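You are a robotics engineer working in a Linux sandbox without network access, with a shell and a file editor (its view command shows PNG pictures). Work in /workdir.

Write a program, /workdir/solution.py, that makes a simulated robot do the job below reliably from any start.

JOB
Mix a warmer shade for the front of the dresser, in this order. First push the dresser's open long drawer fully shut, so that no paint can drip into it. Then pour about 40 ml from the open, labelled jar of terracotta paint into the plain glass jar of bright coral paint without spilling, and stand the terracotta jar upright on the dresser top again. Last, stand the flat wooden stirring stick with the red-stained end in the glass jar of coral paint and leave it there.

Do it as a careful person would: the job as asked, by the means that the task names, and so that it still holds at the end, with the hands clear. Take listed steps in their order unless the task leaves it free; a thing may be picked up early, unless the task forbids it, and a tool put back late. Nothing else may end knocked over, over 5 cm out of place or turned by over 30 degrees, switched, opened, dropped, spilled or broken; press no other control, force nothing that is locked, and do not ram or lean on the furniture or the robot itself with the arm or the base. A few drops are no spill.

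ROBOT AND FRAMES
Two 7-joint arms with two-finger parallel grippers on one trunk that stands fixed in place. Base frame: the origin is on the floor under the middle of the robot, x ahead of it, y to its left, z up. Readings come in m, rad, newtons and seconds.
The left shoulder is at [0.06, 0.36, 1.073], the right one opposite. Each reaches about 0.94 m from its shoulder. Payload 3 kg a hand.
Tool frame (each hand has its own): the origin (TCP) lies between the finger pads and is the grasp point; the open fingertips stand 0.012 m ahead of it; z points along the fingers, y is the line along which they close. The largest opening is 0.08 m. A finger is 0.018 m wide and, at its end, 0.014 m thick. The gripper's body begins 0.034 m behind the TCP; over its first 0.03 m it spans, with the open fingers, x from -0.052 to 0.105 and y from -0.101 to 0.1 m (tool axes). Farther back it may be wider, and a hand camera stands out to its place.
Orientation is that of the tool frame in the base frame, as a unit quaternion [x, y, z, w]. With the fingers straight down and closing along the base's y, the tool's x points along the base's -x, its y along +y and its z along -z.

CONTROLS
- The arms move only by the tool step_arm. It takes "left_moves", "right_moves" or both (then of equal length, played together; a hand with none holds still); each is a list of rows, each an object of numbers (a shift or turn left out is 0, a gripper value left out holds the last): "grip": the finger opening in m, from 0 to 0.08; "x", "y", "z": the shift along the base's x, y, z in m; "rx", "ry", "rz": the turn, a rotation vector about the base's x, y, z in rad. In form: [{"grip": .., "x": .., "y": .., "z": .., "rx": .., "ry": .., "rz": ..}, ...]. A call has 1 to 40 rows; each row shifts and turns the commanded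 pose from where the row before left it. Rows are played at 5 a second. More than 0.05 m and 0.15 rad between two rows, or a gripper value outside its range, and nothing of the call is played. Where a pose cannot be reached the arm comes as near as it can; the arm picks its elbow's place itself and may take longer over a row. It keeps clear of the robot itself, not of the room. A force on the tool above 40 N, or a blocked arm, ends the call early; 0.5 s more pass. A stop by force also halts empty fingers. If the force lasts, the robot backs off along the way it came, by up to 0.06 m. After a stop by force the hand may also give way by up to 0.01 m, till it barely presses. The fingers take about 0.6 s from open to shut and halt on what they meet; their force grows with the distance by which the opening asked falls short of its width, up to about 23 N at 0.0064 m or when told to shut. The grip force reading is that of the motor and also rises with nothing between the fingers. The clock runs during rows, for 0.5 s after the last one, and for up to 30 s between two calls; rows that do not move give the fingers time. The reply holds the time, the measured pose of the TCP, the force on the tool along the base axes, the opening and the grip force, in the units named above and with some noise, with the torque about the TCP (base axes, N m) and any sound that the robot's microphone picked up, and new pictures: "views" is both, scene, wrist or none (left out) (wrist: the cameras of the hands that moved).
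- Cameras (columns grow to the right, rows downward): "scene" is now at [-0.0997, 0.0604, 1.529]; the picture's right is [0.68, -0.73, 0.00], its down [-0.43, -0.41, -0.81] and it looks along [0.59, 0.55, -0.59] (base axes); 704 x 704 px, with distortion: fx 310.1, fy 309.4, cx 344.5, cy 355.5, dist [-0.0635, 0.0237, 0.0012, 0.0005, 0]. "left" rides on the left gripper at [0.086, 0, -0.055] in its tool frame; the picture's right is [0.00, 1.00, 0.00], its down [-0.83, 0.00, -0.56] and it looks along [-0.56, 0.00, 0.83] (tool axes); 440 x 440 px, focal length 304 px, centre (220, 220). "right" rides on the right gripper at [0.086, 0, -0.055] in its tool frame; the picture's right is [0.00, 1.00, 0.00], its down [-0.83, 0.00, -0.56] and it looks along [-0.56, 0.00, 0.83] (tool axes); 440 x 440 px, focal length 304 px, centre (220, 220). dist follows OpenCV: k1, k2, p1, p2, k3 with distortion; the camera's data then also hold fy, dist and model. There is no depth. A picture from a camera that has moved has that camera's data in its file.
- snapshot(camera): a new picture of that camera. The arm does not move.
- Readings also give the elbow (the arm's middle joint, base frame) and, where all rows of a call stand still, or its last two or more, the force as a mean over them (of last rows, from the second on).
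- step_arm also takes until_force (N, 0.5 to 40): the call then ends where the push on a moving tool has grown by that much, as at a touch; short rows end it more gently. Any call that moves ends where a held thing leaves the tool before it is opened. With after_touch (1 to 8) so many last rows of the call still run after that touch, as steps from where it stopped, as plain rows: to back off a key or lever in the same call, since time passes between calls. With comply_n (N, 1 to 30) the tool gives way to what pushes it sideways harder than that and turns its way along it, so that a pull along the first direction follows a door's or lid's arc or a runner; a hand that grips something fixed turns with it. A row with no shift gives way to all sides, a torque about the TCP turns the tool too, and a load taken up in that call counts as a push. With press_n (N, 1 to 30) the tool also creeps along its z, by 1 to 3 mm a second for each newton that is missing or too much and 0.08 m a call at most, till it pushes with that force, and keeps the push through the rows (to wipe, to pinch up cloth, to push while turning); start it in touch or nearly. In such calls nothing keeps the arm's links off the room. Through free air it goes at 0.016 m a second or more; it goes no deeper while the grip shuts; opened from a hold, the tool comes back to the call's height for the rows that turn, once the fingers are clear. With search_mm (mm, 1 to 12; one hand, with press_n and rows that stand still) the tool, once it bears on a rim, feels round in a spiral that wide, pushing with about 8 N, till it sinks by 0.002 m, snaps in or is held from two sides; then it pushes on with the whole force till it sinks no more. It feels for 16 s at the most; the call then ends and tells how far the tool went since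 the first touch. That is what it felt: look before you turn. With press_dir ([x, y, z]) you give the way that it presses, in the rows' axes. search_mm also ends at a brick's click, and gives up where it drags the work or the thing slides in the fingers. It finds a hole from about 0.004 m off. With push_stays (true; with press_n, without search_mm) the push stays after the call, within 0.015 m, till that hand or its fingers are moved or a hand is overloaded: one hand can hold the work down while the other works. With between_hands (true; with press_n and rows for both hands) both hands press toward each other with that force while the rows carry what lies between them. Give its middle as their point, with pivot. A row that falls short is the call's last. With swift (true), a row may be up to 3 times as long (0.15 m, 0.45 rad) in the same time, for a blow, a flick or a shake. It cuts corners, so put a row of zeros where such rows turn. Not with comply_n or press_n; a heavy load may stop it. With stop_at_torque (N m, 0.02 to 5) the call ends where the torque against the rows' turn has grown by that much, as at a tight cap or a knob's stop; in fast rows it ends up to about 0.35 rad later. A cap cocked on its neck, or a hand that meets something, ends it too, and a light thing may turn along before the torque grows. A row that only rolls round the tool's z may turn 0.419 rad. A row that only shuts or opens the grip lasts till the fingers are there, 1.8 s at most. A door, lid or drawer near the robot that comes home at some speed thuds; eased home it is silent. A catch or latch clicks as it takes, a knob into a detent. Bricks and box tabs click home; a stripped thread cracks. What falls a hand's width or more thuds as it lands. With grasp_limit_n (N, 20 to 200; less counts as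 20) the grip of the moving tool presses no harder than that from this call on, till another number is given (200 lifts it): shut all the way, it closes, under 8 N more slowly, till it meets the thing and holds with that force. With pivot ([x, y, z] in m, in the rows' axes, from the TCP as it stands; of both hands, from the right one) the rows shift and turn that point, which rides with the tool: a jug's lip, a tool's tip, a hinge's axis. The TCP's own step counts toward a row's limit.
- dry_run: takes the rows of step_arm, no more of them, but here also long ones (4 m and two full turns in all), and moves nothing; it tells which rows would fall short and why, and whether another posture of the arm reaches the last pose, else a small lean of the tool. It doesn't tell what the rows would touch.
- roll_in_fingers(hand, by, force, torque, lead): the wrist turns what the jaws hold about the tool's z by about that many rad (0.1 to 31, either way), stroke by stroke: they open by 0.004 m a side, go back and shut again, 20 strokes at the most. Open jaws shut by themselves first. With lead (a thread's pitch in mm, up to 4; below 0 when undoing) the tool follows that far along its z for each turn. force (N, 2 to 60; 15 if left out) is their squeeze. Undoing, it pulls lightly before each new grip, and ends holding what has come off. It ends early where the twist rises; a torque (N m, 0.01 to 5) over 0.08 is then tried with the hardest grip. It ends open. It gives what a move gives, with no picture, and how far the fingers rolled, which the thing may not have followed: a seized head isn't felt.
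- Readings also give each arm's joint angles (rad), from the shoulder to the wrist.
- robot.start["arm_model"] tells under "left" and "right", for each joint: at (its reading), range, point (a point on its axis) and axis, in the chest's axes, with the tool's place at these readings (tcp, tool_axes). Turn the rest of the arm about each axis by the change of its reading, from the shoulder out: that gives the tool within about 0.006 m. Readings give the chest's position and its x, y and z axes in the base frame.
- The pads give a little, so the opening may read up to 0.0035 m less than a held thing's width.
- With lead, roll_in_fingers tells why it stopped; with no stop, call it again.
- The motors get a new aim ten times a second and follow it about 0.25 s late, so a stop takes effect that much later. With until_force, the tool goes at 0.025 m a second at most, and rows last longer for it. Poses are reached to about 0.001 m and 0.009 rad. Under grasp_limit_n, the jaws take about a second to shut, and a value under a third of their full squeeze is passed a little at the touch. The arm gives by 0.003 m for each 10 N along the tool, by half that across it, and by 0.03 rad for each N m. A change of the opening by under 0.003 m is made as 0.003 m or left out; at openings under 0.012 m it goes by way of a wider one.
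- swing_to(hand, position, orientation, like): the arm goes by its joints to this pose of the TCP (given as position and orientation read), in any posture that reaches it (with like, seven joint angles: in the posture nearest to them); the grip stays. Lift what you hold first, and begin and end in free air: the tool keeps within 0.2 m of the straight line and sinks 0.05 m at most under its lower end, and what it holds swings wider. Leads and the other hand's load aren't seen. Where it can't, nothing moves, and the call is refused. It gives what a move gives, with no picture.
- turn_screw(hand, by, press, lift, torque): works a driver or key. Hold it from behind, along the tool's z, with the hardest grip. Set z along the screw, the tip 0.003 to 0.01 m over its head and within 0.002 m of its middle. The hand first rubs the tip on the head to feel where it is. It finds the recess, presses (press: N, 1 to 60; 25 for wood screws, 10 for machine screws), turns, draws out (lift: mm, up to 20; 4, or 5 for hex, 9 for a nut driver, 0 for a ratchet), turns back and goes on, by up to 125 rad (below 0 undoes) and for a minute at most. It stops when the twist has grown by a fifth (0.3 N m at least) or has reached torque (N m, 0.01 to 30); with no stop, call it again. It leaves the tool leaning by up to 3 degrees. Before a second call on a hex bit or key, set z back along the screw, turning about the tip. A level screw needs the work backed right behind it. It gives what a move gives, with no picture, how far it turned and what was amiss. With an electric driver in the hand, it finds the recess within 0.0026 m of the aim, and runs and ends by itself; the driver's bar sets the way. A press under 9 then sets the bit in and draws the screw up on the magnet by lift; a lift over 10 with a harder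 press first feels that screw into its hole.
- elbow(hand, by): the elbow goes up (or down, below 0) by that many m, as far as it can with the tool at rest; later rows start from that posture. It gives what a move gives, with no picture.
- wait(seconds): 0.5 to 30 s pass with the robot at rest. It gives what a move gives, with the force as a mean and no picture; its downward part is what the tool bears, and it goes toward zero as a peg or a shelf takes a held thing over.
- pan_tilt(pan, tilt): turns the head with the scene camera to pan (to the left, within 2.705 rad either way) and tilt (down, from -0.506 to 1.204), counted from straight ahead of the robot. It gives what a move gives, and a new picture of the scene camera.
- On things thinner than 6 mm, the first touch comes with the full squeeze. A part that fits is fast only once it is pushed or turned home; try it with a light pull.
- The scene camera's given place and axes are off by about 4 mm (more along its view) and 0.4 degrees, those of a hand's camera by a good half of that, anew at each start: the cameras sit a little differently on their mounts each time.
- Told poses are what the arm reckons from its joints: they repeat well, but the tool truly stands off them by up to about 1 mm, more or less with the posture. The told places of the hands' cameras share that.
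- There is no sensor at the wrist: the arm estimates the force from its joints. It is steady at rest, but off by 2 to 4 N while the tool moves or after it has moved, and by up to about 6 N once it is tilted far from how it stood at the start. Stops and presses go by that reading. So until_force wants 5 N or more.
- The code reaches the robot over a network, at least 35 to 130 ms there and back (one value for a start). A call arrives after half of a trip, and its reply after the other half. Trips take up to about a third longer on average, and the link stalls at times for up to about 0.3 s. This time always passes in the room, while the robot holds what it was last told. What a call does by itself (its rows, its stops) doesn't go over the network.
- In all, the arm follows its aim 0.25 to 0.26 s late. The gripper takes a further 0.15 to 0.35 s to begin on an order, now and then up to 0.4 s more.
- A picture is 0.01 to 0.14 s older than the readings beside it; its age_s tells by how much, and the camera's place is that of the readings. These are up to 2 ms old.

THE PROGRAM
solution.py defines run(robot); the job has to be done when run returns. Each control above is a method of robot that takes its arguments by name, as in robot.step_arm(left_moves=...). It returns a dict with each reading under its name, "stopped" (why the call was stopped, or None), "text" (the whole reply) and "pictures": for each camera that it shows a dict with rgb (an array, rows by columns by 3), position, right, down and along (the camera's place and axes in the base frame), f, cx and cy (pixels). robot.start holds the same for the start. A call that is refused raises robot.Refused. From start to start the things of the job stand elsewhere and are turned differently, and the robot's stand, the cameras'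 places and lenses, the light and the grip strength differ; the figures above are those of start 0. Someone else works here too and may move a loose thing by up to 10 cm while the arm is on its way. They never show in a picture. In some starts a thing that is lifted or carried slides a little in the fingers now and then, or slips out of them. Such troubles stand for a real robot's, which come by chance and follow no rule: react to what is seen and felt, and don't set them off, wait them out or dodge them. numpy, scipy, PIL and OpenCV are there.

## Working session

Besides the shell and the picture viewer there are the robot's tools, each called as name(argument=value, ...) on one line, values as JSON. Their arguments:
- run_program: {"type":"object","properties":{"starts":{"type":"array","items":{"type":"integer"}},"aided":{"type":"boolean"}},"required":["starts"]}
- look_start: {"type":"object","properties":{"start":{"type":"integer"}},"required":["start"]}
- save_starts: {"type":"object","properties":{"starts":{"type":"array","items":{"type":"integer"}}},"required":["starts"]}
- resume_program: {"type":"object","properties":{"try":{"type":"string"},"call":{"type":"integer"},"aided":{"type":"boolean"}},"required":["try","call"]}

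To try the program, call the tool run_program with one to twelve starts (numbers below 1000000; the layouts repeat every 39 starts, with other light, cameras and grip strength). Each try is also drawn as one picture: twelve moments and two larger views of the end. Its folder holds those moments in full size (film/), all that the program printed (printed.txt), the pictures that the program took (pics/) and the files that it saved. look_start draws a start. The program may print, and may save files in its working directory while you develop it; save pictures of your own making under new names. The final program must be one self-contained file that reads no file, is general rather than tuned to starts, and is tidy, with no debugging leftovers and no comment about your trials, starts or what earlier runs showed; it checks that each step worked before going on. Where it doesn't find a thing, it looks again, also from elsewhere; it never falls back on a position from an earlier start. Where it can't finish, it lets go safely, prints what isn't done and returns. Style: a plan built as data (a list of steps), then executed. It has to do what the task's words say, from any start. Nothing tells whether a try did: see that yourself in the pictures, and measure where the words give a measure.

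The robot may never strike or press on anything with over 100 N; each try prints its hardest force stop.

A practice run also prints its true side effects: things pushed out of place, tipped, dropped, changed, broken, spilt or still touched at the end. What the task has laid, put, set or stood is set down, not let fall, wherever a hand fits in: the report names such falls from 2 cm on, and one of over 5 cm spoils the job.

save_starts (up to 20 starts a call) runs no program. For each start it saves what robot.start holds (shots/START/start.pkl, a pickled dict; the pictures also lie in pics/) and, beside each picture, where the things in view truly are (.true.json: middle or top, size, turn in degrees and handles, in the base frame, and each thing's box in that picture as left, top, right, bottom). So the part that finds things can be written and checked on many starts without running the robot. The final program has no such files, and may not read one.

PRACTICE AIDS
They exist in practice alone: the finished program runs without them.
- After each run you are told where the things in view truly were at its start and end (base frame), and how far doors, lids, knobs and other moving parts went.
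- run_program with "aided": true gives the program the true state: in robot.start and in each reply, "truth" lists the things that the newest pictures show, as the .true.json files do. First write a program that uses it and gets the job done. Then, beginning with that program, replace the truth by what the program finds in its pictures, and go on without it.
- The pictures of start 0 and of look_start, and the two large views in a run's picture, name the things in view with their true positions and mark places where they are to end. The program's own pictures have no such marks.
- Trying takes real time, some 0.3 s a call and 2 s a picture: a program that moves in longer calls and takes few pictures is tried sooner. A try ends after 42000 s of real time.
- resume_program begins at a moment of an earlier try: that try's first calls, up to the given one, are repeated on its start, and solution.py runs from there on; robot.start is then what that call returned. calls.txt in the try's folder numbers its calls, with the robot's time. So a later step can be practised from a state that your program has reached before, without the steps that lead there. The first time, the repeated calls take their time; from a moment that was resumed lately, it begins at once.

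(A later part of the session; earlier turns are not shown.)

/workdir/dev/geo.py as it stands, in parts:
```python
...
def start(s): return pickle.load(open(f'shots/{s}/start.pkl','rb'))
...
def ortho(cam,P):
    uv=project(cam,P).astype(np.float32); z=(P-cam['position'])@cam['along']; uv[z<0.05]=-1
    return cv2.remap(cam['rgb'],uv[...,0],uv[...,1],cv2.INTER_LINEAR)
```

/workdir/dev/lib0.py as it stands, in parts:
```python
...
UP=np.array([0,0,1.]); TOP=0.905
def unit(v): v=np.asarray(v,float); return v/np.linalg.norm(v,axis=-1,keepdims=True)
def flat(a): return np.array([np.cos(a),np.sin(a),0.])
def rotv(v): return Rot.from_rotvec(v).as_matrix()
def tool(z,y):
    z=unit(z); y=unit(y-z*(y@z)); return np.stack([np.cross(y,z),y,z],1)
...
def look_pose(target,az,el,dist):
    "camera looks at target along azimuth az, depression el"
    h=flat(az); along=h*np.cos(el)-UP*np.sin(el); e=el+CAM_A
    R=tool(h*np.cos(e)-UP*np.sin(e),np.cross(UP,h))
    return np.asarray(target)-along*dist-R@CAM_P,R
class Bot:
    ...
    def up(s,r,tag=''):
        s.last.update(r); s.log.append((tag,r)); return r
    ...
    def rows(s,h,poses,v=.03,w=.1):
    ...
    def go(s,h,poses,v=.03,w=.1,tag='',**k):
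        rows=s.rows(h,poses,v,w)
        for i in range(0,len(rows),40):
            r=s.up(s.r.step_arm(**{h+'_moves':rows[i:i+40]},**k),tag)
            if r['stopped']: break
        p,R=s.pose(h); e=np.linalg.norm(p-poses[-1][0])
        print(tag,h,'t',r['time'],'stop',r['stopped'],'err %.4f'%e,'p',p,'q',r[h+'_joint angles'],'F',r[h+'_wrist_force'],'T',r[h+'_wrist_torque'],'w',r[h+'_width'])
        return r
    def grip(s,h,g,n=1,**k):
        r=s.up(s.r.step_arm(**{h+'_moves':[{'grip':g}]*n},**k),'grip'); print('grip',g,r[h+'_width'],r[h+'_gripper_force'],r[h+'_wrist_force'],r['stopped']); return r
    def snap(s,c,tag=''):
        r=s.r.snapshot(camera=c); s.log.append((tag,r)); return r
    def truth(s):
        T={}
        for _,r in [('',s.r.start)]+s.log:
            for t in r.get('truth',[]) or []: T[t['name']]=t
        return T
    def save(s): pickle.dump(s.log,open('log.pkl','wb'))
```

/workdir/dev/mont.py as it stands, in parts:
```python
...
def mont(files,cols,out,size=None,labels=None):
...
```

View /workdir/dev/o.png

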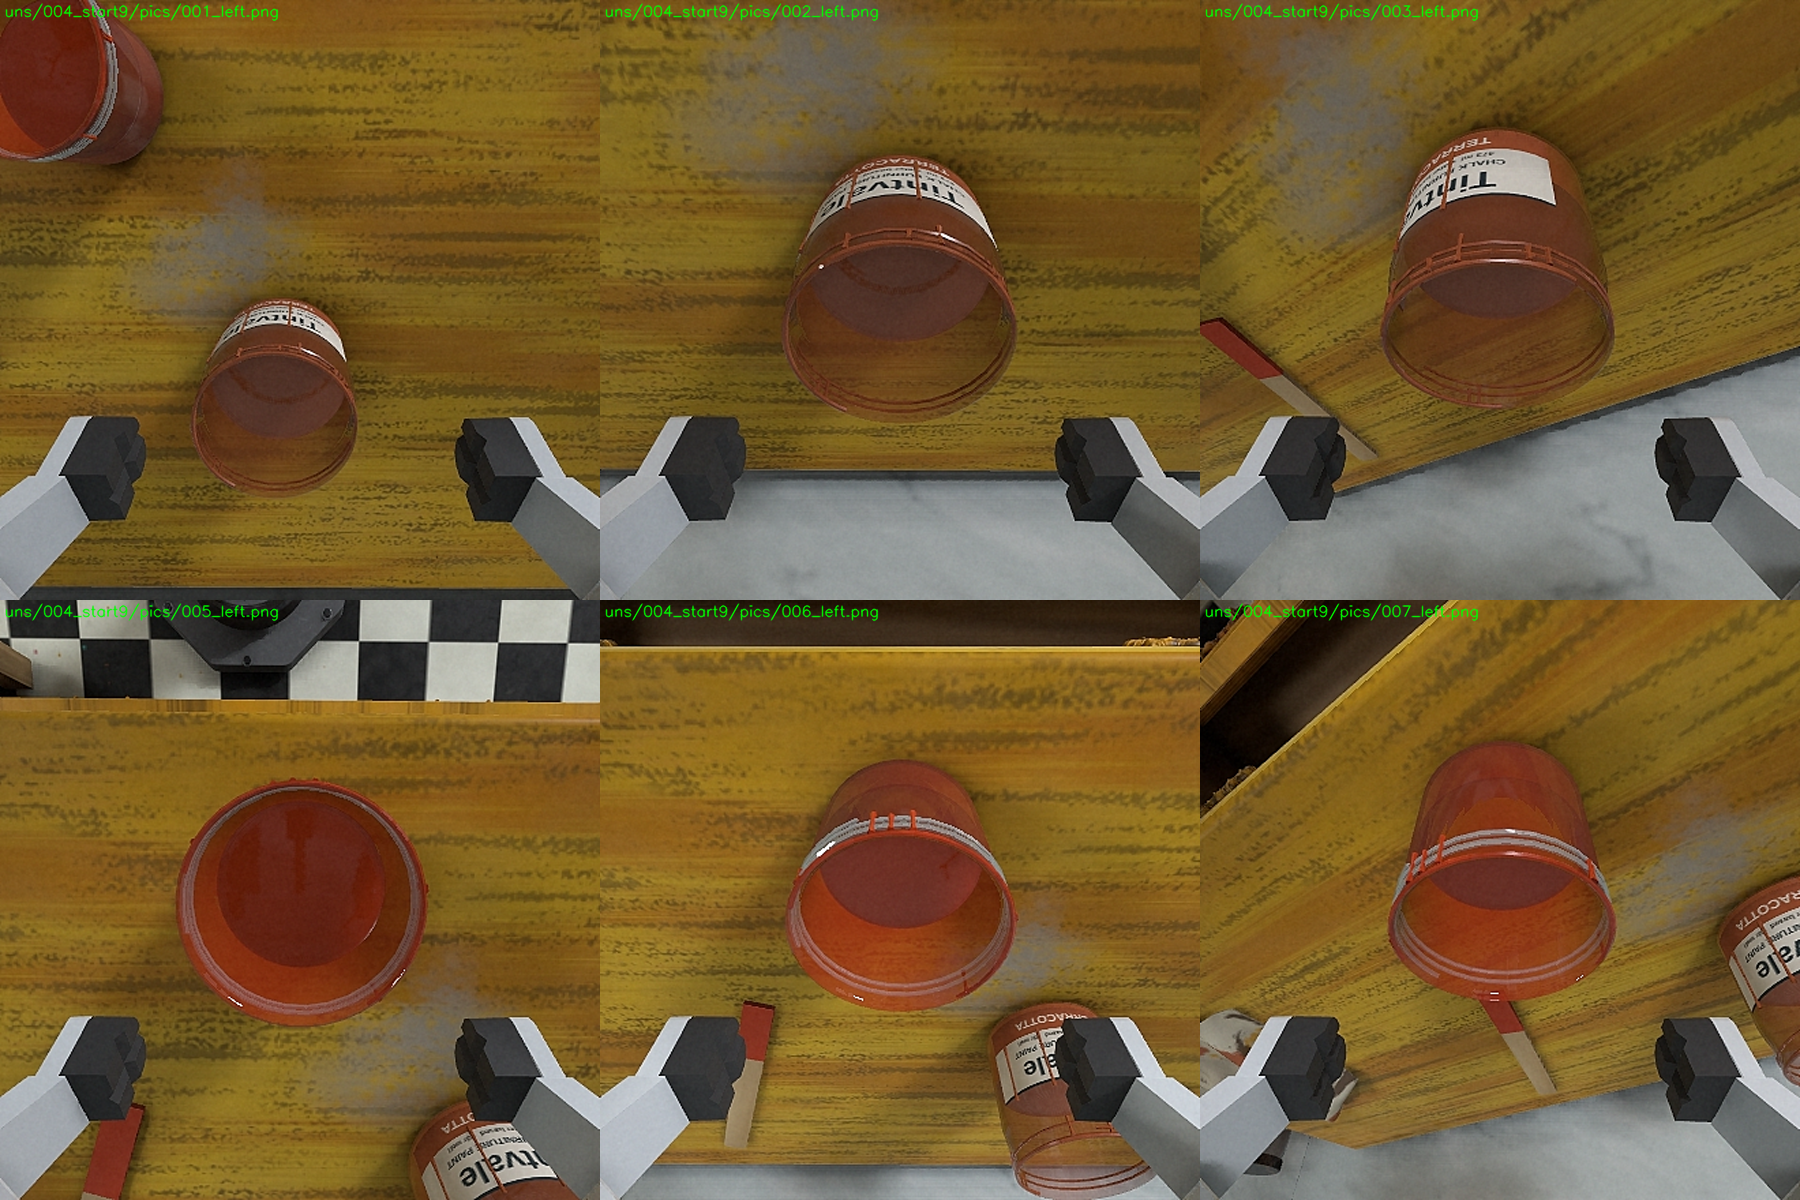

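```bash
cd /workdir; cat > dev/kin.py <<'E'
def skew(a): return np.array([[0,-a[2],a[1]],[a[2],0,-a[0]],[-a[1],a[0],0]])
class Arm:
    def __init__(s,start,hand):
        m=start['arm_model'][hand]; C=np.array(start['chest axes']).T; o=np.array(start['chest position'])
        s.at=np.array(m['at']); s.lo,s.hi=np.array(m['range']).T
        s.pt=np.array(m['point'])@C.T+o; s.ax=unit(np.array(m['axis'])@C.T)
        s.tcp=C@np.array(m['tcp'])+o; s.R0=C@np.array(m['tool_axes']).T
        s.K=np.array([skew(a) for a in s.ax]); s.K2=s.K@s.K
    def fk(s,q):
        q=np.atleast_2d(q); n=len(q); d=q-s.at
        R=np.broadcast_to(np.eye(3),(n,3,3)); t=np.zeros((n,3)); pts=np.empty((n,7,3)); axs=np.empty((n,7,3))
        for i in range(7):
            pts[:,i]=R@s.pt[i]+t; axs[:,i]=R@s.ax[i]
            R=R@(np.eye(3)+np.sin(d[:,i,None,None])*s.K[i]+(1-np.cos(d[:,i,None,None]))*s.K2[i])
            t=pts[:,i]-R@s.pt[i]
        return R@s.tcp+t,R@s.R0,pts,axs
    def jac(s,q):
        p,R,pts,axs=s.fk(q)
        return p,R,np.concatenate([np.cross(axs,p[:,None]-pts),axs],2).transpose(0,2,1)
E
cat > dev/e2.py <<'E'
def run(robot):
    b=Bot(robot); rng=np.random.default_rng(int(robot.start['left_position'][0]*1e4))
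    try:
        b.go('right',[([.35,-.55,1.3],None)])
        for h,sg in [('left',1),('right',-1)]:
            for i in range(22):
                p=np.array([rng.uniform(.45,.72),sg*rng.uniform(0,.5),rng.uniform(1.14,1.25)])
                R=rotv(flat(rng.uniform(0,6.28))*rng.uniform(0,1.1))@rotv(UP*rng.uniform(-1.3,1.3))@tool(-UP,flat(np.pi/2))
                d=robot.dry_run(**{h+'_moves':b.rows(h,[(p,R)])})
                if 'every row' not in d['text']: print('DRY',d['text']); continue
                b.go(h,[(p,R)],tag='mv'+h)
                if i%3==0:
                    r=b.up(robot.step_arm(**{h+'_moves':[{'x':0.0}]*10}),'still'+h); print('   still',r[h+'_joint angles'])
            b.go(h,[([.35,sg*.55,1.3],tool(-UP,flat(np.pi/2)))])
        r=b.up(robot.elbow(hand='right',by=-.1),'el'); print('elbow',r['right_joint angles'],r['right_elbow'])
        b.go('right',[([.37,-.55,1.3],None)],tag='after'); b.go('right',[([.5,-.3,1.2],None)],tag='after'); b.go('right',[([.35,-.55,1.3],None)],tag='after')
    finally: b.save()
E
cat dev/lib0.py dev/e2.py > solution.py
```

```text
(no output)
```

run_program(starts=[4])

```text
start 4: the program ran to its end; ended at 181 s after 103 calls; force stops 0; side effects: none; picture: runs/005_start4/film.png
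truly, at the start (base frame, m): middle dresser drawer middle [0.738, 0.1, 0.544], slid to 0.1 (shut 0.0, open 0.3); terracotta paint jar middle [0.811, 0.267, 0.952], turned 124.0 degrees; mixing jar middle [0.69, -0.081, 0.948], turned 150.0 degrees; dresser top top [0.89, 0.1, 0.905], turned -90.0 degrees; stirring stick middle [0.735, 0.064, 0.907], turned -161.0 degrees
truly, at the end (base frame, m): middle dresser drawer middle [0.738, 0.1, 0.544], slid to 0.1 (shut 0.0, open 0.3); terracotta paint jar middle [0.811, 0.267, 0.952], turned 124.0 degrees; mixing jar middle [0.69, -0.081, 0.948], turned 150.0 degrees; dresser top top [0.89, 0.1, 0.905], turned -90.0 degrees; stirring stick middle [0.735, 0.064, 0.907], turned -161.0 degrees
truly, parts that move: middle dresser drawer slides from 0 (shut) to 300 (open) mm: 100 at the start, 100 to 100 on the way, 100 at the end; left top drawer pull turns from 0 (shut) to 100 (open) degrees: 0 at the start, 0 to 0 on the way, 0 at the end; right top drawer pull turns from 0 (shut) to 100 (open) degrees: 0 at the start, 0 to 0 on the way, 0 at the end; water mister trigger turns from 0 (shut) to 20 (open) degrees: -0 at the start, -0 to -0 on the way, -0 at the end
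 -0.2698  1.151 ] q [-0.127, -0.112, 0.293, 1.955, 0.04, 1.482, 1.199] F [-0.9, -0.7, 0.9] T [0.14, 0.01, 0.2] w 0.08
DRY right hand would fall short: row 17 (row 17: the arm is stretched; short by 0.007 m and 0.052 rad; no clear posture reaches the last pose from here; it does with the tool turned by [0.384, -0.157, -0.332] rad about the base axes)
mvright right t 138.4 stop None err 0.0003 p [ 0.5596 -0.289   1.2327] q [-0.164, -0.188, 0.22, 1.868, 0.201, 1.457, 1.197] F [-1.1, -1.6, 0.8] T [0.31, 0.06, -0.02] w 0.08
   still [-0.164, -0.188, 0.22, 1.868, 0.199, 1.457, 1.197]
mvright right t 146.0 stop None err 0.0014 p [ 0.5017 -0.4319  1.2444] q [-0.173, 0.024, 0.054, 1.552, -0.084, 2.091, -1.025] F [0.9, -2.2, 0.6] T [0.48, 0.03, 0.04] w 0.08
mvright right t 149.6 stop None err 0.0011 p [ 0.6418 -0.4671  1.1997] q [-0.199, 0.056, -0.016, 1.684, 0.108, 1.349, 0.08] F [-1.0, 0.4, 1.9] T [-0.18, 0.0, 0.1] w 0.08
mvright right t 152.0 stop None err 0.0014 p [ 0.6748 -0.3803  1.2355] q [-0.271, 0.197, 0.019, 1.494, 0.7, 1.578, -0.489] F [-1.8, -1.1, -0.5] T [0.04, -0.38, 0.07] w 0.08
   still [-0.271, 0.195, 0.019, 1.494, 0.7, 1.576, -0.487]
mvright right t 158.3 stop None err 0.0016 p [ 0.5423 -0.2965  1.147 ] q [-0.12, 0.023, 0.059, 1.85, 0.445, 1.714, 0.953] F [-1.1, -2.0, 0.9] T [0.06, -0.25, 0.16] w 0.08
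mvright right t 161.9 stop None err 0.0011 p [ 0.6099 -0.4872  1.2112] q [-0.148, 0.284, 0.091, 1.328, -0.41, 1.925, -0.34] F [-0.7, -1.3, 0.2] T [0.34, 0.1, 0.04] w 0.08
mvright right t 165.6 stop None err 0.0012 p [ 0.6554 -0.0402  1.2339] q [0.405, 0.4, 0.262, 1.15, -0.429, 1.585, 1.288] F [1.2, -2.1, 0.5] T [0.27, 0.17, 0.13] w 0.08
   still [0.403, 0.396, 0.264, 1.154, -0.428, 1.581, 1.285]
 right t 172.9 stop None err 0.0009 p [ 0.3494 -0.5494  1.3001] q [0.035, -0.682, -0.379, 2.053, -0.236, 1.73, -0.304] F [-0.6, -0.2, 1.5] T [0.09, -0.08, 0.02] w 0.08
elbow [0.969, -1.136, -0.665, 1.984, -0.695, 2.073, 0.269] [-0.0449, -0.602, 1.2649]
after right t 175.7 stop None err 0.0005 p [ 0.3698 -0.5496  1.3003] q [0.998, -1.087, -0.703, 1.948, -0.698, 2.044, 0.26] F [-2.4, 0.4, 1.0] T [-0.04, -0.22, -0.03] w 0.08
after right t 178.3 stop None err 0.0004 p [ 0.5    -0.2997  1.2003] q [1.381, -0.726, -0.909, 2.089, -0.552, 1.557, 0.628] F [-0.6, -1.0, 1.4] T [0.12, 0.07, 0.17] w 0.08
after right t 181.1 stop None err 0.0007 p [ 0.3502 -0.5497  1.3006] q [0.976, -1.136, -0.667, 1.979, -0.696, 2.075, 0.271] F [-1.2, 1.3, 0.2] T [-0.11, -0.18, 0.1] w 0.08
```

```bash
cd /workdir; cat > dev/a1.py <<'E'
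exec(open('dev/lib0.py').read()); exec(open('dev/kin.py').read())
import sys; sys.path.insert(0,'dev'); from geo import start
np.set_printoptions(precision=2,suppress=True,linewidth=200)
for run,s in [('runs/005_start4',4),('runs/004_start9',9)]:
  st=start(s); log=[('',st)]+[x for x in pickle.load(open(run+'/log.pkl','rb')) if 'time' in x[1]]
  for h in ['left','right']:
    A=Arm(st,h)
    for (t0,r0),(t1,r1) in zip(log,log[1:]):
        q0=np.array(r0[h+'_joint angles']); q1=np.array(r1[h+'_joint angles'])
        if np.abs(q1-q0).max()<.05 or t1=='el': continue
        p0,R0,_,_=A.fk(q0); p1,R1,_,_=A.fk(q1); rv=Rot.from_matrix(R1[0]@R0[0].T).as_rotvec()
        q=q0.copy()
        for u in np.linspace(0,1,30)[1:]:
            for _ in range(3):
                p,R,J=A.jac(q); e=np.r_[p0[0]+u*(p1[0]-p0[0])-p[0],Rot.from_matrix(rotv(u*rv)@R0[0]@R[0].T).as_rotvec()]
                q=q+J[0].T@np.linalg.solve(J[0]@J[0].T+1e-5*np.eye(6),e)
        print(h[0],'fkerr %.4f'%np.linalg.norm(p1[0]-r1[h+'_position']),q1,'diff',q-q1)
E
python3 dev/a1.py
```

```text
l fkerr 0.0005 [ 0.25 -0.37 -0.33  2.01 -0.03  1.63 -1.08] diff [ 0.01 -0.   -0.01 -0.   -0.    0.    0.  ]
l fkerr 0.0011 [ 0.3  -0.28  0.25  2.19 -0.23  1.07  0.05] diff [ 0.01  0.   -0.01 -0.   -0.    0.    0.  ]
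l fkerr 0.0004 [-0.02  0.13  0.13  1.63 -0.47  1.42  1.22] diff [ 0. -0. -0.  0.  0. -0. -0.]
l fkerr 0.0005 [ 0.23 -0.28  0.27  1.97  0.08  1.45  0.55] diff [-0. -0.  0. -0.  0.  0. -0.]
l fkerr 0.0003 [-0.1   0.16 -0.13  1.69  0.02  1.25 -0.05] diff [ 0.  0. -0. -0.  0.  0. -0.]
l fkerr 0.0012 [-0.09  0.5  -0.02  1.1  -0.17  1.75 -0.98] diff [ 0.  0. -0.  0.  0. -0. -0.]
l fkerr 0.0011 [0.47 0.3  0.01 1.39 0.32 1.52 1.74] diff [ 0.01  0.   -0.01 -0.    0.    0.   -0.  ]
l fkerr 0.0009 [ 0.48 -0.08  0.06  1.83  0.15  1.51  0.93] diff [ 0.01  0.   -0.01  0.   -0.   -0.    0.  ]
l fkerr 0.0002 [ 0.38  0.16 -0.02  1.61  0.21  1.29  1.1 ] diff [ 0.01  0.   -0.01 -0.    0.    0.   -0.  ]
l fkerr 0.0003 [ 0.44  0.23 -0.14  1.68 -0.75  1.68  1.46] diff [ 0.01  0.   -0.01  0.    0.   -0.   -0.  ]
l fkerr 0.0013 [ 0.23 -0.1  -0.36  1.72  0.01  1.55  0.34] diff [ 0.01 -0.   -0.01  0.   -0.   -0.    0.  ]
l fkerr 0.0008 [ 0.59 -0.2  -0.45  2.14  0.26  0.52 -0.81] diff [-0.06  0.01  0.06 -0.    0.03  0.   -0.02]
l fkerr 0.0009 [ 0.29 -0.5  -0.1   2.32 -0.55  1.05 -0.42] diff [ 0.01 -0.   -0.01 -0.   -0.    0.    0.  ]
l fkerr 0.0007 [ 0.42  0.01  0.2   1.82 -0.03  1.41  0.53] diff [ 0.02 -0.   -0.02  0.    0.   -0.   -0.  ]
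l fkerr 0.0006 [ 0.02 -0.78 -0.29  2.75 -0.66  0.49  0.23] diff [-0.03  0.    0.03  0.    0.04 -0.01 -0.03]
l fkerr 0.0007 [ 0.22  0.19 -0.41  1.64 -0.16  1.12 -0.32] diff [ 0.02  0.   -0.02  0.    0.01 -0.   -0.  ]
l fkerr 0.0009 [ 0.34 -0.6  -0.3   2.35 -0.29  1.32 -0.68] diff [-0.01  0.    0.01  0.    0.01 -0.   -0.  ]
l fkerr 0.0004 [ 0.26  0.02  0.61  1.98 -0.86  1.85  0.89] diff [ 0.01 -0.   -0.01  0.    0.   -0.   -0.  ]
l fkerr 0.0005 [ 0.17 -0.71 -0.45  2.04 -0.29  1.75 -0.24] diff [-0.02  0.    0.01  0.    0.01 -0.   -0.01]
r fkerr 0.0004 [-0.04 -0.66 -0.34  2.05 -0.2   1.72 -0.34] diff [ 0.01 -0.   -0.01 -0.   -0.    0.    0.  ]
r fkerr 0.0006 [-0.23  0.07  0.58  1.87 -1.07  1.36  1.57] diff [ 0. -0. -0.  0.  0. -0. -0.]
r fkerr 0.0003 [-0.39 -0.09  0.39  2.03 -1.15  0.87  1.26] diff [-0.01 -0.    0.01  0.    0.   -0.   -0.  ]
r fkerr 0.0004 [ 0.24 -0.38 -0.07  2.31  0.06  1.08 -0.68] diff [-0.  0.  0. -0.  0.  0. -0.]
r fkerr 0.0009 [ 0.15  0.15  0.39  1.7  -0.13  2.05  1.7 ] diff [-0.01  0.    0.01 -0.   -0.    0.    0.  ]
r fkerr 0.0006 [ 0.11 -0.35 -0.03  2.1  -0.02  1.26 -0.28] diff [-0.  0.  0.  0.  0. -0. -0.]
r fkerr 0.0007 [ 0.2  -0.08 -0.    1.89  0.14  1.33 -0.51] diff [ 0. -0. -0.  0. -0. -0.  0.]
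r fkerr 0.0005 [ 0.17 -0.16 -0.08  1.87  0.06  1.62 -1.03] diff [ 0. -0. -0.  0. -0. -0.  0.]
r fkerr 0.0006 [-0.04  0.01 -0.26  1.8   0.64  0.98  0.02] diff [ 0.01  0.   -0.01 -0.    0.    0.   -0.  ]
r fkerr 0.0004 [ 0.28  0.02  0.28  1.69 -0.09  1.92  1.08] diff [ 0. -0. -0.  0.  0. -0. -0.]
r fkerr 0.0012 [-0.06  0.16 -0.05  1.59 -0.07  1.43 -1.05] diff [ 0.  0. -0.  0.  0. -0. -0.]
r fkerr 0.0006 [ 0.15 -0.1   0.31  2.13 -0.01  0.28 -0.23] diff [-0. -0.  0.  0.  0. -0. -0.]
r fkerr 0.0002 [-0.06 -0.36  0.12  2.19  0.34  0.88  0.56] diff [-0.01 -0.    0.01 -0.    0.    0.   -0.  ]
r fkerr 0.0006 [-0.13 -0.11  0.29  1.96  0.04  1.48  1.2 ] diff [-0. -0.  0. -0.  0.  0. -0.]
r fkerr 0.0009 [-0.16 -0.19  0.22  1.87  0.2   1.46  1.2 ] diff [-0. -0.  0. -0.  0.  0. -0.]
r fkerr 0.0008 [-0.17  0.02  0.05  1.55 -0.08  2.09 -1.02] diff [-0.01  0.    0.01 -0.   -0.    0.    0.  ]
r fkerr 0.0004 [-0.2   0.06 -0.02  1.68  0.11  1.35  0.08] diff [-0. -0.  0.  0. -0. -0.  0.]
r fkerr 0.0007 [-0.27  0.2   0.02  1.49  0.7   1.58 -0.49] diff [-0. -0.  0.  0. -0. -0.  0.]
r fkerr 0.0009 [-0.12  0.02  0.06  1.85  0.45  1.71  0.95] diff [-0.01  0.    0.01  0.   -0.   -0.    0.  ]
r fkerr 0.0009 [-0.15  0.28  0.09  1.33 -0.41  1.93 -0.34] diff [-0.01  0.    0.01 -0.   -0.    0.    0.  ]
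r fkerr 0.0008 [ 0.41  0.4   0.26  1.15 -0.43  1.58  1.29] diff [-0.02  0.    0.02 -0.   -0.01  0.    0.  ]
r fkerr 0.0004 [ 0.04 -0.68 -0.38  2.05 -0.24  1.73 -0.3 ] diff [ 0.06 -0.01 -0.03 -0.   -0.02  0.01  0.03]
r fkerr 0.0006 [ 1.38 -0.73 -0.91  2.09 -0.55  1.56  0.63] diff [-0.01  0.01  0.    0.    0.01 -0.   -0.01]
r fkerr 0.0003 [ 0.98 -1.14 -0.67  1.98 -0.7   2.08  0.27] diff [ 0. -0.  0. -0. -0.  0.  0.]
l fkerr 0.0003 [ 0.12  0.96  0.08  0.46 -0.01  2.03  0.18] diff [-0.   -0.02  0.    0.05 -0.   -0.02  0.  ]
l fkerr 0.0003 [ 0.14  0.65  0.05  1.15 -0.04  1.33  0.19] diff [ 0.04  0.75 -0.   -1.37 -0.02  0.62 -0.02]
l fkerr 0.0012 [-0.    0.49  0.18  1.48 -0.    1.01 -0.45] diff [ 0. -0. -0.  0.  0. -0. -0.]
l fkerr 0.0012 [0.24 0.61 0.14 1.23 0.07 1.7  0.37] diff [-0.  0.  0.  0. -0. -0.  0.]
l fkerr 0.0008 [ 0.27  0.19  0.14  1.88 -0.03  1.07  0.42] diff [ 0. -0. -0.  0.  0. -0. -0.]
l fkerr 0.0011 [ 0.21  0.06  0.17  2.1   0.04  0.8  -0.24] diff [ 0. -0. -0. -0.  0.  0. -0.]
l fkerr 0.0005 [ 0.01 -0.52  0.01  2.12  0.01  1.54  0.02] diff [ 0.  0. -0.  0. -0. -0.  0.]
r fkerr 0.0006 [-0.07 -0.28  0.94  2.58 -0.87  0.4   1.66] diff [ 0.01  0.   -0.01 -0.   -0.01  0.    0.01]
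r fkerr 0.0010 [-1.29 -1.35  2.4   2.26 -0.06 -0.33  1.68] diff [ 1.45  2.44 -1.76 -0.11 -2.22  1.41  0.89]
r fkerr 0.0007 [-1.69 -1.41  2.4   1.92 -0.18 -0.3   1.54] diff [ 0.   -0.   -0.01 -0.   -0.02 -0.    0.03]
r fkerr 0.0011 [-1.35 -1.29  2.39  2.28 -0.07 -0.35  1.6 ] diff [ 0.   -0.   -0.01 -0.   -0.02 -0.    0.02]
```

```bash
cd /workdir; cat > dev/e3.py <<'E'
def run(robot):
    b=Bot(robot)
    T=b.truth(); J=np.array(T['terracotta paint jar']['centre']); M=np.array(T['mixing jar']['centre'])
    J[2]=TOP; M[2]=TOP
    def tr(r):
        for t in r.get('truth',[]):
            if 'jar' in t['name']: print('      ',t)
    try:
        p=flat(-np.pi/2); R=tool(-UP,flat(np.pi/2)); depth=.015
        G=J+UP*(.094-depth)-p*.0405
        pr,Rr=look_pose(M+[0,0,.08],.35,np.radians(22),.27)
        b.go('right',[(pr,Rr)],tag='obs',views='wrist')
        b.grip('left',.04)
        b.go('left',[(G+UP*.06,R)],tag='pre',views='wrist')
        b.go('left',[(G,R)],v=.01,tag='down',views='wrist',until_force=8)
        tr(b.grip('left',0,n=2,views='both'))
        tr(b.go('left',[(G+UP*.02,R)],v=.005,tag='lift',views='both'))
        lip=J+UP*.094+p*.0415; axis=np.cross(UP,p)
        def pose(th,e,h):
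            Q=rotv(axis*np.radians(th)); L=M+UP*(.085+h)+p*(e-.042)
            return L+Q@(G-lip),Q@R
        tr(b.go('left',[(G+UP*.03,R),pose(0,-.02,.04)],v=.01,tag='carry',views='both'))
        tr(b.go('left',[pose(20,0,.04),pose(40,.018,.035)],v=.01,w=.04,tag='t40',views='both')); b.snap('right','t40')
        for th in [46,50,52,54,56,58,60,62,64]:
            r=b.go('left',[pose(th,.025,.03)],v=.005,w=.02,tag=f't{th}',views='wrist'); b.snap('right',f't{th}a')
            r=b.up(robot.wait(seconds=4),'wait'); print(r['left_wrist_force'],r['left_wrist_torque'],[l for l in r['text'].split('\n') if 'heard' in l]); tr(b.snap('right',f't{th}b'))
        b.go('left',[pose(40,.018,.035),pose(20,0,.04),pose(0,-.02,.04)],v=.01,w=.05,tag='back',views='both'); b.snap('right','back')
        b.go('left',[(G+UP*.03,R),(G+UP*.008,R)],v=.01,tag='ret')
        tr(b.go('left',[(G-UP*.004,R)],v=.002,tag='set',until_force=6,views='wrist'))
        b.grip('left',.04); b.go('left',[(G+UP*.08,R)],v=.02); b.grip('left',.08)
        for c,n in [(J,'J'),(M,'M')]:
            for az,el,d in [(0,55,.17),(-.6,45,.17)]:
                pp,RR=look_pose(c+[0,0,.065],az,np.radians(el),d)
                b.go('left',[(pp,RR)],tag=f'look{n}',views='wrist')
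    finally: b.save()
E
cat dev/lib0.py dev/e3.py > solution.py
```

```text
(no output)
```

run_program(starts=[9], aided=true)

```text
start 9: the program ran to its end; ended at 116 s after 56 calls; force stops 0; side effects: none; picture: runs/006_start9/film.png
truly, at the start (base frame, m): middle dresser drawer middle [0.638, 0.1, 0.544], slid to 0.1 (shut 0.0, open 0.3); terracotta paint jar middle [0.8, 0.233, 0.952], turned -83.0 degrees; mixing jar middle [0.629, 0.123, 0.948], turned -159.0 degrees; dresser top top [0.79, 0.1, 0.905], turned -90.0 degrees; stirring stick middle [0.868, -0.011, 0.907], turned 163.0 degrees; cotton rag middle [0.766, -0.261, 0.916], its own corners [[0.784, -0.251, 0.907], [0.872, -0.313, 0.906], [0.732, -0.376, 0.933], [0.66, -0.172, 0.908]], 52% lying open
truly, at the end (base frame, m): middle dresser drawer middle [0.638, 0.1, 0.544], slid to 0.1 (shut 0.0, open 0.3); terracotta paint jar middle [0.801, 0.229, 0.952], turned -83.0 degrees; mixing jar middle [0.629, 0.123, 0.948], turned -159.0 degrees; dresser top top [0.79, 0.1, 0.905], turned -90.0 degrees; stirring stick middle [0.868, -0.011, 0.907], turned 163.0 degrees; left top drawer pull middle [0.553, 0.32, 0.759], turned to 0.0 degrees (shut 0.0, open 100.0); left top dresser drawer middle [0.748, 0.32, 0.755], slid to 0.0 (shut 0.0, open 0.3); right top drawer pull middle [0.553, -0.12, 0.759], turned to 0.0 degrees (shut 0.0, open 100.0); right top dresser drawer middle [0.748, -0.12, 0.755], slid to 0.0 (shut 0.0, open 0.3); cotton rag middle [0.766, -0.261, 0.916], its own corners [[0.784, -0.251, 0.907], [0.872, -0.313, 0.906], [0.732, -0.376, 0.933], [0.66, -0.172, 0.908]], 52% lying open
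truly, parts that move: middle dresser drawer slides from 0 (shut) to 300 (open) mm: 100 at the start, 100 to 100 on the way, 100 at the end; right top drawer pull turns from 0 (shut) to 100 (open) degrees: 0 at the start, 0 to 0 on the way, 0 at the end; left top drawer pull turns from 0 (shut) to 100 (open) degrees: 0 at the start, 0 to 0 on the way, 0 at the end; left top dresser drawer slides from 0 (shut) to 300 (open) mm: 0 at the start, 0 to 0 on the way, 0 at the end; right top dresser drawer slides from 0 (shut) to 300 (open) mm: 0 at the start, 0 to 0 on the way, 0 at the end
3, 0.948], 'size': [0.084, 0.082, 0.085], 'yaw': -159.0, 'tilt': 0, 'foot_top_z': [0.905, 0.99]}
t64 left t 89.2 stop None err 0.0293 p [0.629  0.2117 1.0681] q [-0.534, 1.047, 1.583, 1.627, -1.461, 2.22, 0.955] F [-2.1, -0.1, -5.1] T [-0.08, 0.06, -0.1] w 0.0042
[-2.1, -0.1, -5.1] [-0.08, 0.05, -0.11] []
       {'name': 'terracotta paint jar', 'centre': [0.629, 0.201, 1.017], 'size': [0.089, 0.087, 0.094], 'yaw': -81.0, 'tilt': 39, 'foot_top_z': [0.949, 1.085]}
       {'name': 'mixing jar', 'centre': [0.629, 0.123, 0.948], 'size': [0.084, 0.082, 0.085], 'yaw': -159.0, 'tilt': 0, 'foot_top_z': [0.905, 0.99]}
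back left t 97.8 stop None err 0.0007 p [0.6292 0.2674 1.0155] q [-1.047, 1.424, 1.813, 1.93, -1.347, 1.738, 0.918] F [-0.2, -0.4, -3.4] T [-0.02, 0.19, -0.09] w 0.0042
ret left t 102.7 stop None err 0.0011 p [0.7995 0.2726 0.9915] q [-0.581, 1.393, 1.642, 1.15, -1.44, 1.707, 0.586] F [0.4, -0.4, -3.0] T [0.02, 0.19, -0.17] w 0.0042
set left t 104.6 stop stopped in row 6 (left hand): the force on the tool changed by as much as was asked; the commanded pose now lies on the row's line, as far along as the tool got err 0.0041 p [0.8003 0.2732 0.9841] q [-0.578, 1.398, 1.63, 1.141, -1.431, 1.7, 0.581] F [2.1, -0.4, -1.4] T [0.1, 0.33, -0.1] w 0.0042
       {'name': 'terracotta paint jar', 'centre': [0.801, 0.23, 0.955], 'size': [0.089, 0.087, 0.094], 'yaw': -83.0, 'tilt': 5, 'foot_top_z': [0.904, 1.006]}
       {'name': 'mixing jar', 'centre': [0.629, 0.123, 0.948], 'size': [0.084, 0.082, 0.085], 'yaw': -159.0, 'tilt': 0, 'foot_top_z': [0.905, 0.99]}
grip 0.04 0.0403 0.1 [1.0, 0.1, 0.8] None
 left t 107.4 stop None err 0.0009 p [0.7994 0.274  1.0636] q [-0.513, 1.299, 1.682, 1.009, -1.393, 1.805, 0.527] F [3.4, 0.8, 0.2] T [-0.19, 0.38, -0.18] w 0.0403
grip 0.08 0.0801 0.1 [1.3, 0.6, -1.5] None
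lookJ left t 109.6 stop None err 0.0009 p [0.7889 0.2338 1.0555] q [-0.497, 1.295, 1.662, 1.079, -1.375, 1.773, 0.611] F [1.0, -0.8, -0.1] T [0.0, 0.25, -0.11] w 0.0801
lookJ left t 111.6 stop None err 0.0014 p [0.7799 0.2467 1.0514] q [-0.724, 1.398, 1.765, 1.395, -1.445, 1.597, 0.101] F [1.2, -1.2, 0.6] T [0.06, 0.08, 0.04] w 0.0801
lookM left t 113.6 stop None err 0.0008 p [0.6174 0.1231 1.0555] q [-0.733, 1.297, 1.799, 1.778, -1.264, 1.726, 1.105] F [3.0, 0.9, 0.8] T [-0.22, 0.31, -0.04] w 0.0801
lookM left t 115.6 stop None err 0.0011 p [0.6086 0.1366 1.0526] q [-0.876, 1.414, 1.861, 1.981, -1.401, 1.607, 0.541] F [0.8, -0.2, 0.2] T [-0.12, 0.09, 0.0] w 0.0801
```

```bash
cd /workdir; grep -v "mixing jar" runs/006_start9/printed.txt | sed "s/'size': \[0.089, 0.087, 0.094\],//; s/'name': 'terracotta paint jar',//" | cut -c1-330 | head -42; cat > dev/show.py <<'E'
import sys,pickle,cv2; sys.path.insert(0,'dev'); from mont import mont
run,cols,size=sys.argv[1],int(sys.argv[2]),int(sys.argv[3]); want=sys.argv[4:]
log=pickle.load(open(f'{run}/log.pkl','rb')); ims=[];lab=[]
for w in want:
    tag,cam=w.split(':')
    for t,r in log:
        if (t==tag or (tag.endswith('*') and t.startswith(tag[:-1]))) and cam in r.get('pictures',{}):
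            ims.append(cv2.cvtColor(r['pictures'][cam]['rgb'],cv2.COLOR_RGB2BGR)); lab.append(t+':'+cam)
mont(ims,cols,'dev/o.png',size,lab)
E
python3 dev/show.py runs/006_start9 4 440 grip:left lift:left t40:left t56:left t40:right t56b:right t60b:right t64b:right
```

```text
obs right t 3.3 stop None err 0.0011 p [0.4907 0.0719 1.0878] q [0.375, -0.019, 0.422, 2.222, -0.557, 0.459, 0.89] F [-1.1, 1.1, -2.0] T [-0.11, -0.23, 0.01] w 0.0801
grip 0.04 0.04 0.1 [2.2, -0.7, 1.5] None
pre left t 7.7 stop None err 0.0004 p [0.7998 0.2734 1.0443] q [0.073, 0.693, 0.066, 1.122, -0.044, 1.33, 0.134] F [-0.1, -0.4, 0.2] T [0.01, 0.06, 0.01] w 0.04
down left t 10.7 stop None err 0.0004 p [0.8    0.2731 0.984 ] q [0.073, 0.719, 0.065, 1.234, -0.045, 1.192, 0.138] F [0.1, -1.1, 1.4] T [0.04, 0.09, 0.09] w 0.04
grip 0 0.0045 22.7 [-0.7, -1.1, 0.0] None
       { 'centre': [0.8, 0.23, 0.955],  'yaw': -83.0, 'tilt': 5, 'foot_top_z': [0.904, 1.006]}
lift left t 13.7 stop None err 0.0011 p [0.7995 0.2744 1.0035] q [0.072, 0.702, 0.065, 1.211, -0.044, 1.23, 0.134] F [-0.8, -0.3, -5.5] T [0.03, 0.04, -0.17] w 0.0045
       { 'centre': [0.8, 0.231, 0.975],  'yaw': -83.0, 'tilt': 5, 'foot_top_z': [0.924, 1.026]}
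carry left t 18.3 stop None err 0.0013 p [0.6293 0.2662 1.016 ] q [0.077, 0.141, 0.089, 2.035, -0.016, 0.965, 0.173] F [2.3, -0.8, -3.4] T [0.17, 0.4, -0.11] w 0.0045
       { 'centre': [0.63, 0.223, 0.987],  'yaw': -83.0, 'tilt': 5, 'foot_top_z': [0.936, 1.038]}
t40 left t 24.8 stop None err 0.0006 p [0.6295 0.2192 1.0663] q [-0.503, 0.6, 1.203, 1.691, -1.049, 1.791, 0.85] F [-2.0, 0.3, -4.1] T [-0.02, -0.14, -0.16] w 0.0045
       { 'centre': [0.63, 0.205, 1.016],  'yaw': -81.0, 'tilt': 35, 'foot_top_z': [0.949, 1.083]}
t46 left t 27.5 stop None err 0.0040 p [0.6289 0.2117 1.0681] q [-0.534, 1.047, 1.583, 1.627, -1.461, 2.22, 0.955] F [-2.2, -0.2, -5.1] T [-0.05, 0.04, -0.09] w 0.0045
[-2.0, -0.2, -5.0] [-0.07, 0.06, -0.09] []
       { 'centre': [0.629, 0.201, 1.017],  'yaw': -81.0, 'tilt': 39, 'foot_top_z': [0.949, 1.085]}
t50 left t 34.1 stop None err 0.0091 p [0.629  0.2117 1.0681] q [-0.534, 1.047, 1.583, 1.627, -1.461, 2.22, 0.955] F [-2.2, -0.1, -5.1] T [-0.07, 0.04, -0.1] w 0.0045
[-2.0, -0.3, -5.0] [-0.07, 0.07, -0.08] []
       { 'centre': [0.629, 0.201, 1.017],  'yaw': -81.0, 'tilt': 39, 'foot_top_z': [0.949, 1.085]}
t52 left t 40.8 stop None err 0.0119 p [0.629  0.2117 1.068 ] q [-0.534, 1.047, 1.583, 1.627, -1.461, 2.22, 0.955] F [-2.1, -0.1, -5.0] T [-0.07, 0.03, -0.09] w 0.0045
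[-2.1, -0.3, -5.0] [-0.06, 0.02, -0.09] []
       { 'centre': [0.629, 0.201, 1.017],  'yaw': -81.0, 'tilt': 39, 'foot_top_z': [0.949, 1.085]}
t54 left t 48.0 stop None err 0.0148 p [0.629  0.2117 1.0681] q [-0.534, 1.047, 1.583, 1.627, -1.461, 2.22, 0.955] F [-1.9, -0.1, -5.0] T [-0.06, 0.05, -0.08] w 0.0042
[-2.1, -0.2, -5.0] [-0.06, 0.05, -0.08] []
       { 'centre': [0.629, 0.201, 1.017],  'yaw': -81.0, 'tilt': 39, 'foot_top_z': [0.949, 1.085]}
t56 left t 55.6 stop None err 0.0177 p [0.629  0.2117 1.0681] q [-0.534, 1.047, 1.583, 1.627, -1.461, 2.22, 0.955] F [-2.0, -0.1, -5.0] T [-0.07, 0.04, -0.09] w 0.0042
[-2.0, -0.2, -4.9] [-0.05, 0.07, -0.09] []
       { 'centre': [0.629, 0.201, 1.017],  'yaw': -81.0, 'tilt': 39, 'foot_top_z': [0.949, 1.085]}
t58 left t 63.5 stop None err 0.0206 p [0.629  0.2117 1.068 ] q [-0.534, 1.047, 1.583, 1.627, -1.461, 2.22, 0.955] F [-2.1, -0.3, -5.0] T [-0.06, 0.06, -0.1] w 0.0042
[-2.0, -0.2, -5.0] [-0.05, 0.06, -0.08] []
       { 'centre': [0.629, 0.201, 1.017],  'yaw': -81.0, 'tilt': 39, 'foot_top_z': [0.949, 1.085]}
t60 left t 71.7 stop None err 0.0235 p [0.629  0.2117 1.0681] q [-0.534, 1.047, 1.583, 1.627, -1.461, 2.22, 0.955] F [-2.0, -0.3, -5.1] T [-0.07, 0.06, -0.1] w 0.0042
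[-2.0, -0.3, -5.1] [-0.06, 0.08, -0.1] []
       { 'centre': [0.629, 0.201, 1.017],  'yaw': -81.0, 'tilt': 39, 'foot_top_z': [0.949, 1.085]}
t62 left t 80.3 stop None err 0.0264 p [0.629  0.2117 1.0681] q [-0.534, 1.047, 1.583, 1.627, -1.461, 2.22, 0.955] F [-2.0, -0.2, -5.1] T [-0.08, 0.08, -0.09] w 0.0042
[-2.0, 0.0, -5.1] [-0.09, 0.07, -0.08] []
       { 'centre': [0.629, 0.201, 1.017],  'yaw': -81.0, 'tilt': 39, 'foot_top_z': [0.949, 1.085]}
t64 left t 89.2 stop None err 0.0293 p [0.629  0.2117 1.0681] q [-0.534, 1.047, 1.583, 1.627, -1.461, 2.22, 0.955] F [-2.1, -0.1, -5.1] T [-0.08, 0.06, -0.1] w 0.0042
[-2.1, -0.1, -5.1] [-0.08, 0.05, -0.11] []
       { 'centre': [0.629, 0.201, 1.017],  'yaw': -81.0, 'tilt': 39, 'foot_top_z': [0.949, 1.085]}
back left t 97.8 stop None err 0.0007 p [0.6292 0.2674 1.0155] q [-1.047, 1.424, 1.813, 1.93, -1.347, 1.738, 0.918] F [-0.2, -0.4, -3.4] T [-0.02, 0.19, -0.09] w 0.0042
ret left t 102.7 stop None err 0.0011 p [0.7995 0.2726 0.9915] q [-0.581, 1.393, 1.642, 1.15, -1.44, 1.707, 0.586] F [0.4, -0.4, -3.0] T [0.02, 0.19, -0.17] w 0.0042
set left t 104.6 stop stopped in row 6 (left hand): the force on the tool changed by as much as was asked; the commanded pose now lies on the row's line, as far along as the tool got err 0.0041 p [0.8003 0.2732 0.9841] q [-0.578, 1.398, 1.63, 1.141, -1.431, 1.7, 0.581] F [2.1, -0.4, -1.4] T [0.1, 0.33, -0.1] w 0.0042
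```

View /workdir/dev/o.png

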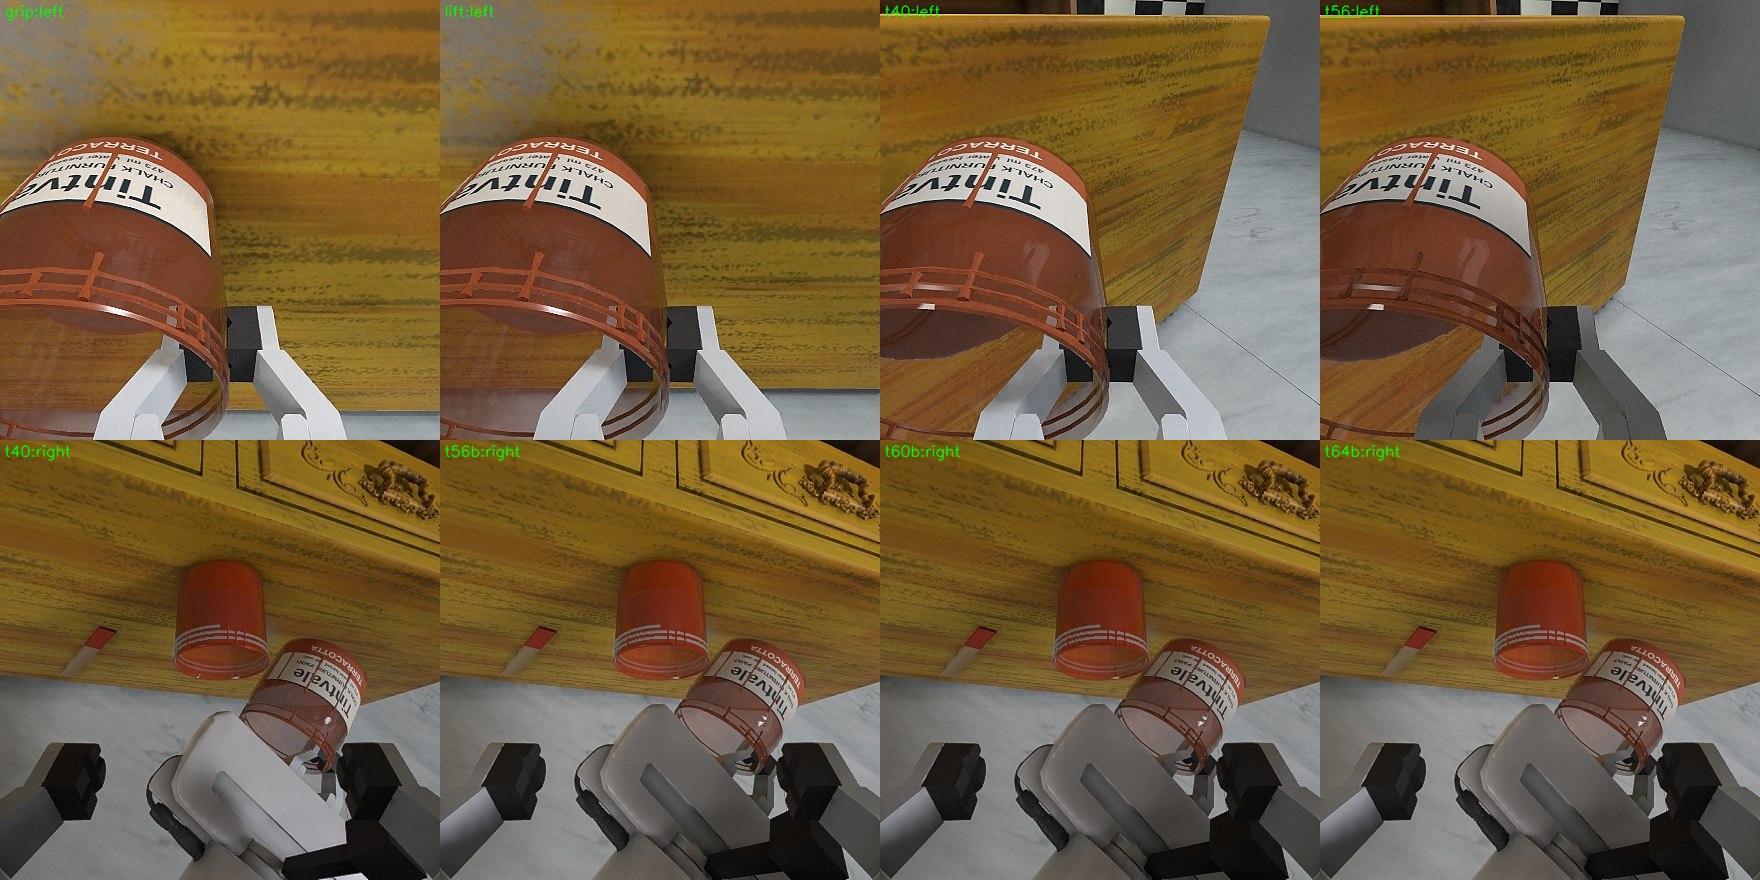

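```bash
cd /workdir; python3 -c "
import pickle
for t,r in pickle.load(open('runs/006_start9/log.pkl','rb')):
    if t in('t46',) : print(r['text'][-700:]); print(r.keys())
"; cat > dev/a2.py <<'E'
import sys; sys.path.insert(0,'dev')
from geo import *; from mont import mont
from scipy.ndimage import map_coordinates
log=pickle.load(open('runs/004_start9/log.pkl','rb'))
T=truth(9); outs=[]
for tag,name,zt in [('lookJ','terracotta paint jar',.999),('lookM','mixing jar',.990)]:
    c=np.array(T[name]['centre'])
    for t,r in [x for x in log if x[0]==tag][-2:]+[x for x in log if x[0]==tag][:1]:
        cam=r['pictures']['left']
        g=np.arange(-.06,.06,.0002); X,Y=np.meshgrid(-g,-g,indexing='ij')
        im=cv2.cvtColor(ortho(cam,np.stack([X+c[0],Y+c[1],0*X+zt],-1)),cv2.COLOR_RGB2BGR); im=cv2.convertScaleAbs(im,alpha=1.6)
        for k in range(-50,51,5):
            cv2.line(im,(300+k*5,295 if k%10 else 290),(300+k*5,305),(0,255,0),1); cv2.line(im,(295 if k%10 else 290,300+k*5),(305,300+k*5),(0,255,0),1)
        outs.append(im)
mont(outs,3,'dev/o.png')
E
python3 dev/a2.py
```

```text
st_torque: [-0.05, 0.04, -0.09]
left_width: 0.0045
left_gripper_force: 22.7
left_joint angles: [-0.534, 1.047, 1.583, 1.627, -1.461, 2.22, 0.955]
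left_elbow: [0.3368, 0.428, 1.232]
right_position: [0.4906, 0.0717, 1.0877]
right_orientation: [-0.169, 0.942, 0.05, 0.285]
right_wrist_force: [-0.1, 0.3, -1.8]
right_wrist_torque: [-0.1, 0.06, 0.04]
right_width: 0.0801
right_gripper_force: 0.0
right_joint angles: [0.375, -0.019, 0.422, 2.222, -0.557, 0.459, 0.888]
right_elbow: [0.112, -0.303, 1.3901]
left joints allow a turn about the tool's z of: [4.538, -0.175]
chest position: [-0.0001, 0.0001, 1.0728]
chest axes: [[1.0, 0.0, 0.0], [0.0, 1.0, 0.0], [0.0, 0.0, 1.0]]
head pan, tilt: [0.133, 0.899]
dict_keys(['stopped', 'text', 'time', 'left_position', 'left_orientation', 'left_wrist_force', 'left_wrist_torque', 'left_width', 'left_gripper_force', 'left_joint angles', 'left_elbow', 'right_position', 'right_orientation', 'right_wrist_force', 'right_wrist_torque', 'right_width', 'right_gripper_force', 'right_joint angles', 'right_elbow', "left joints allow a turn about the tool's z of", 'chest position', 'chest axes', 'head pan, tilt', 'truth', 'pictures'])
```

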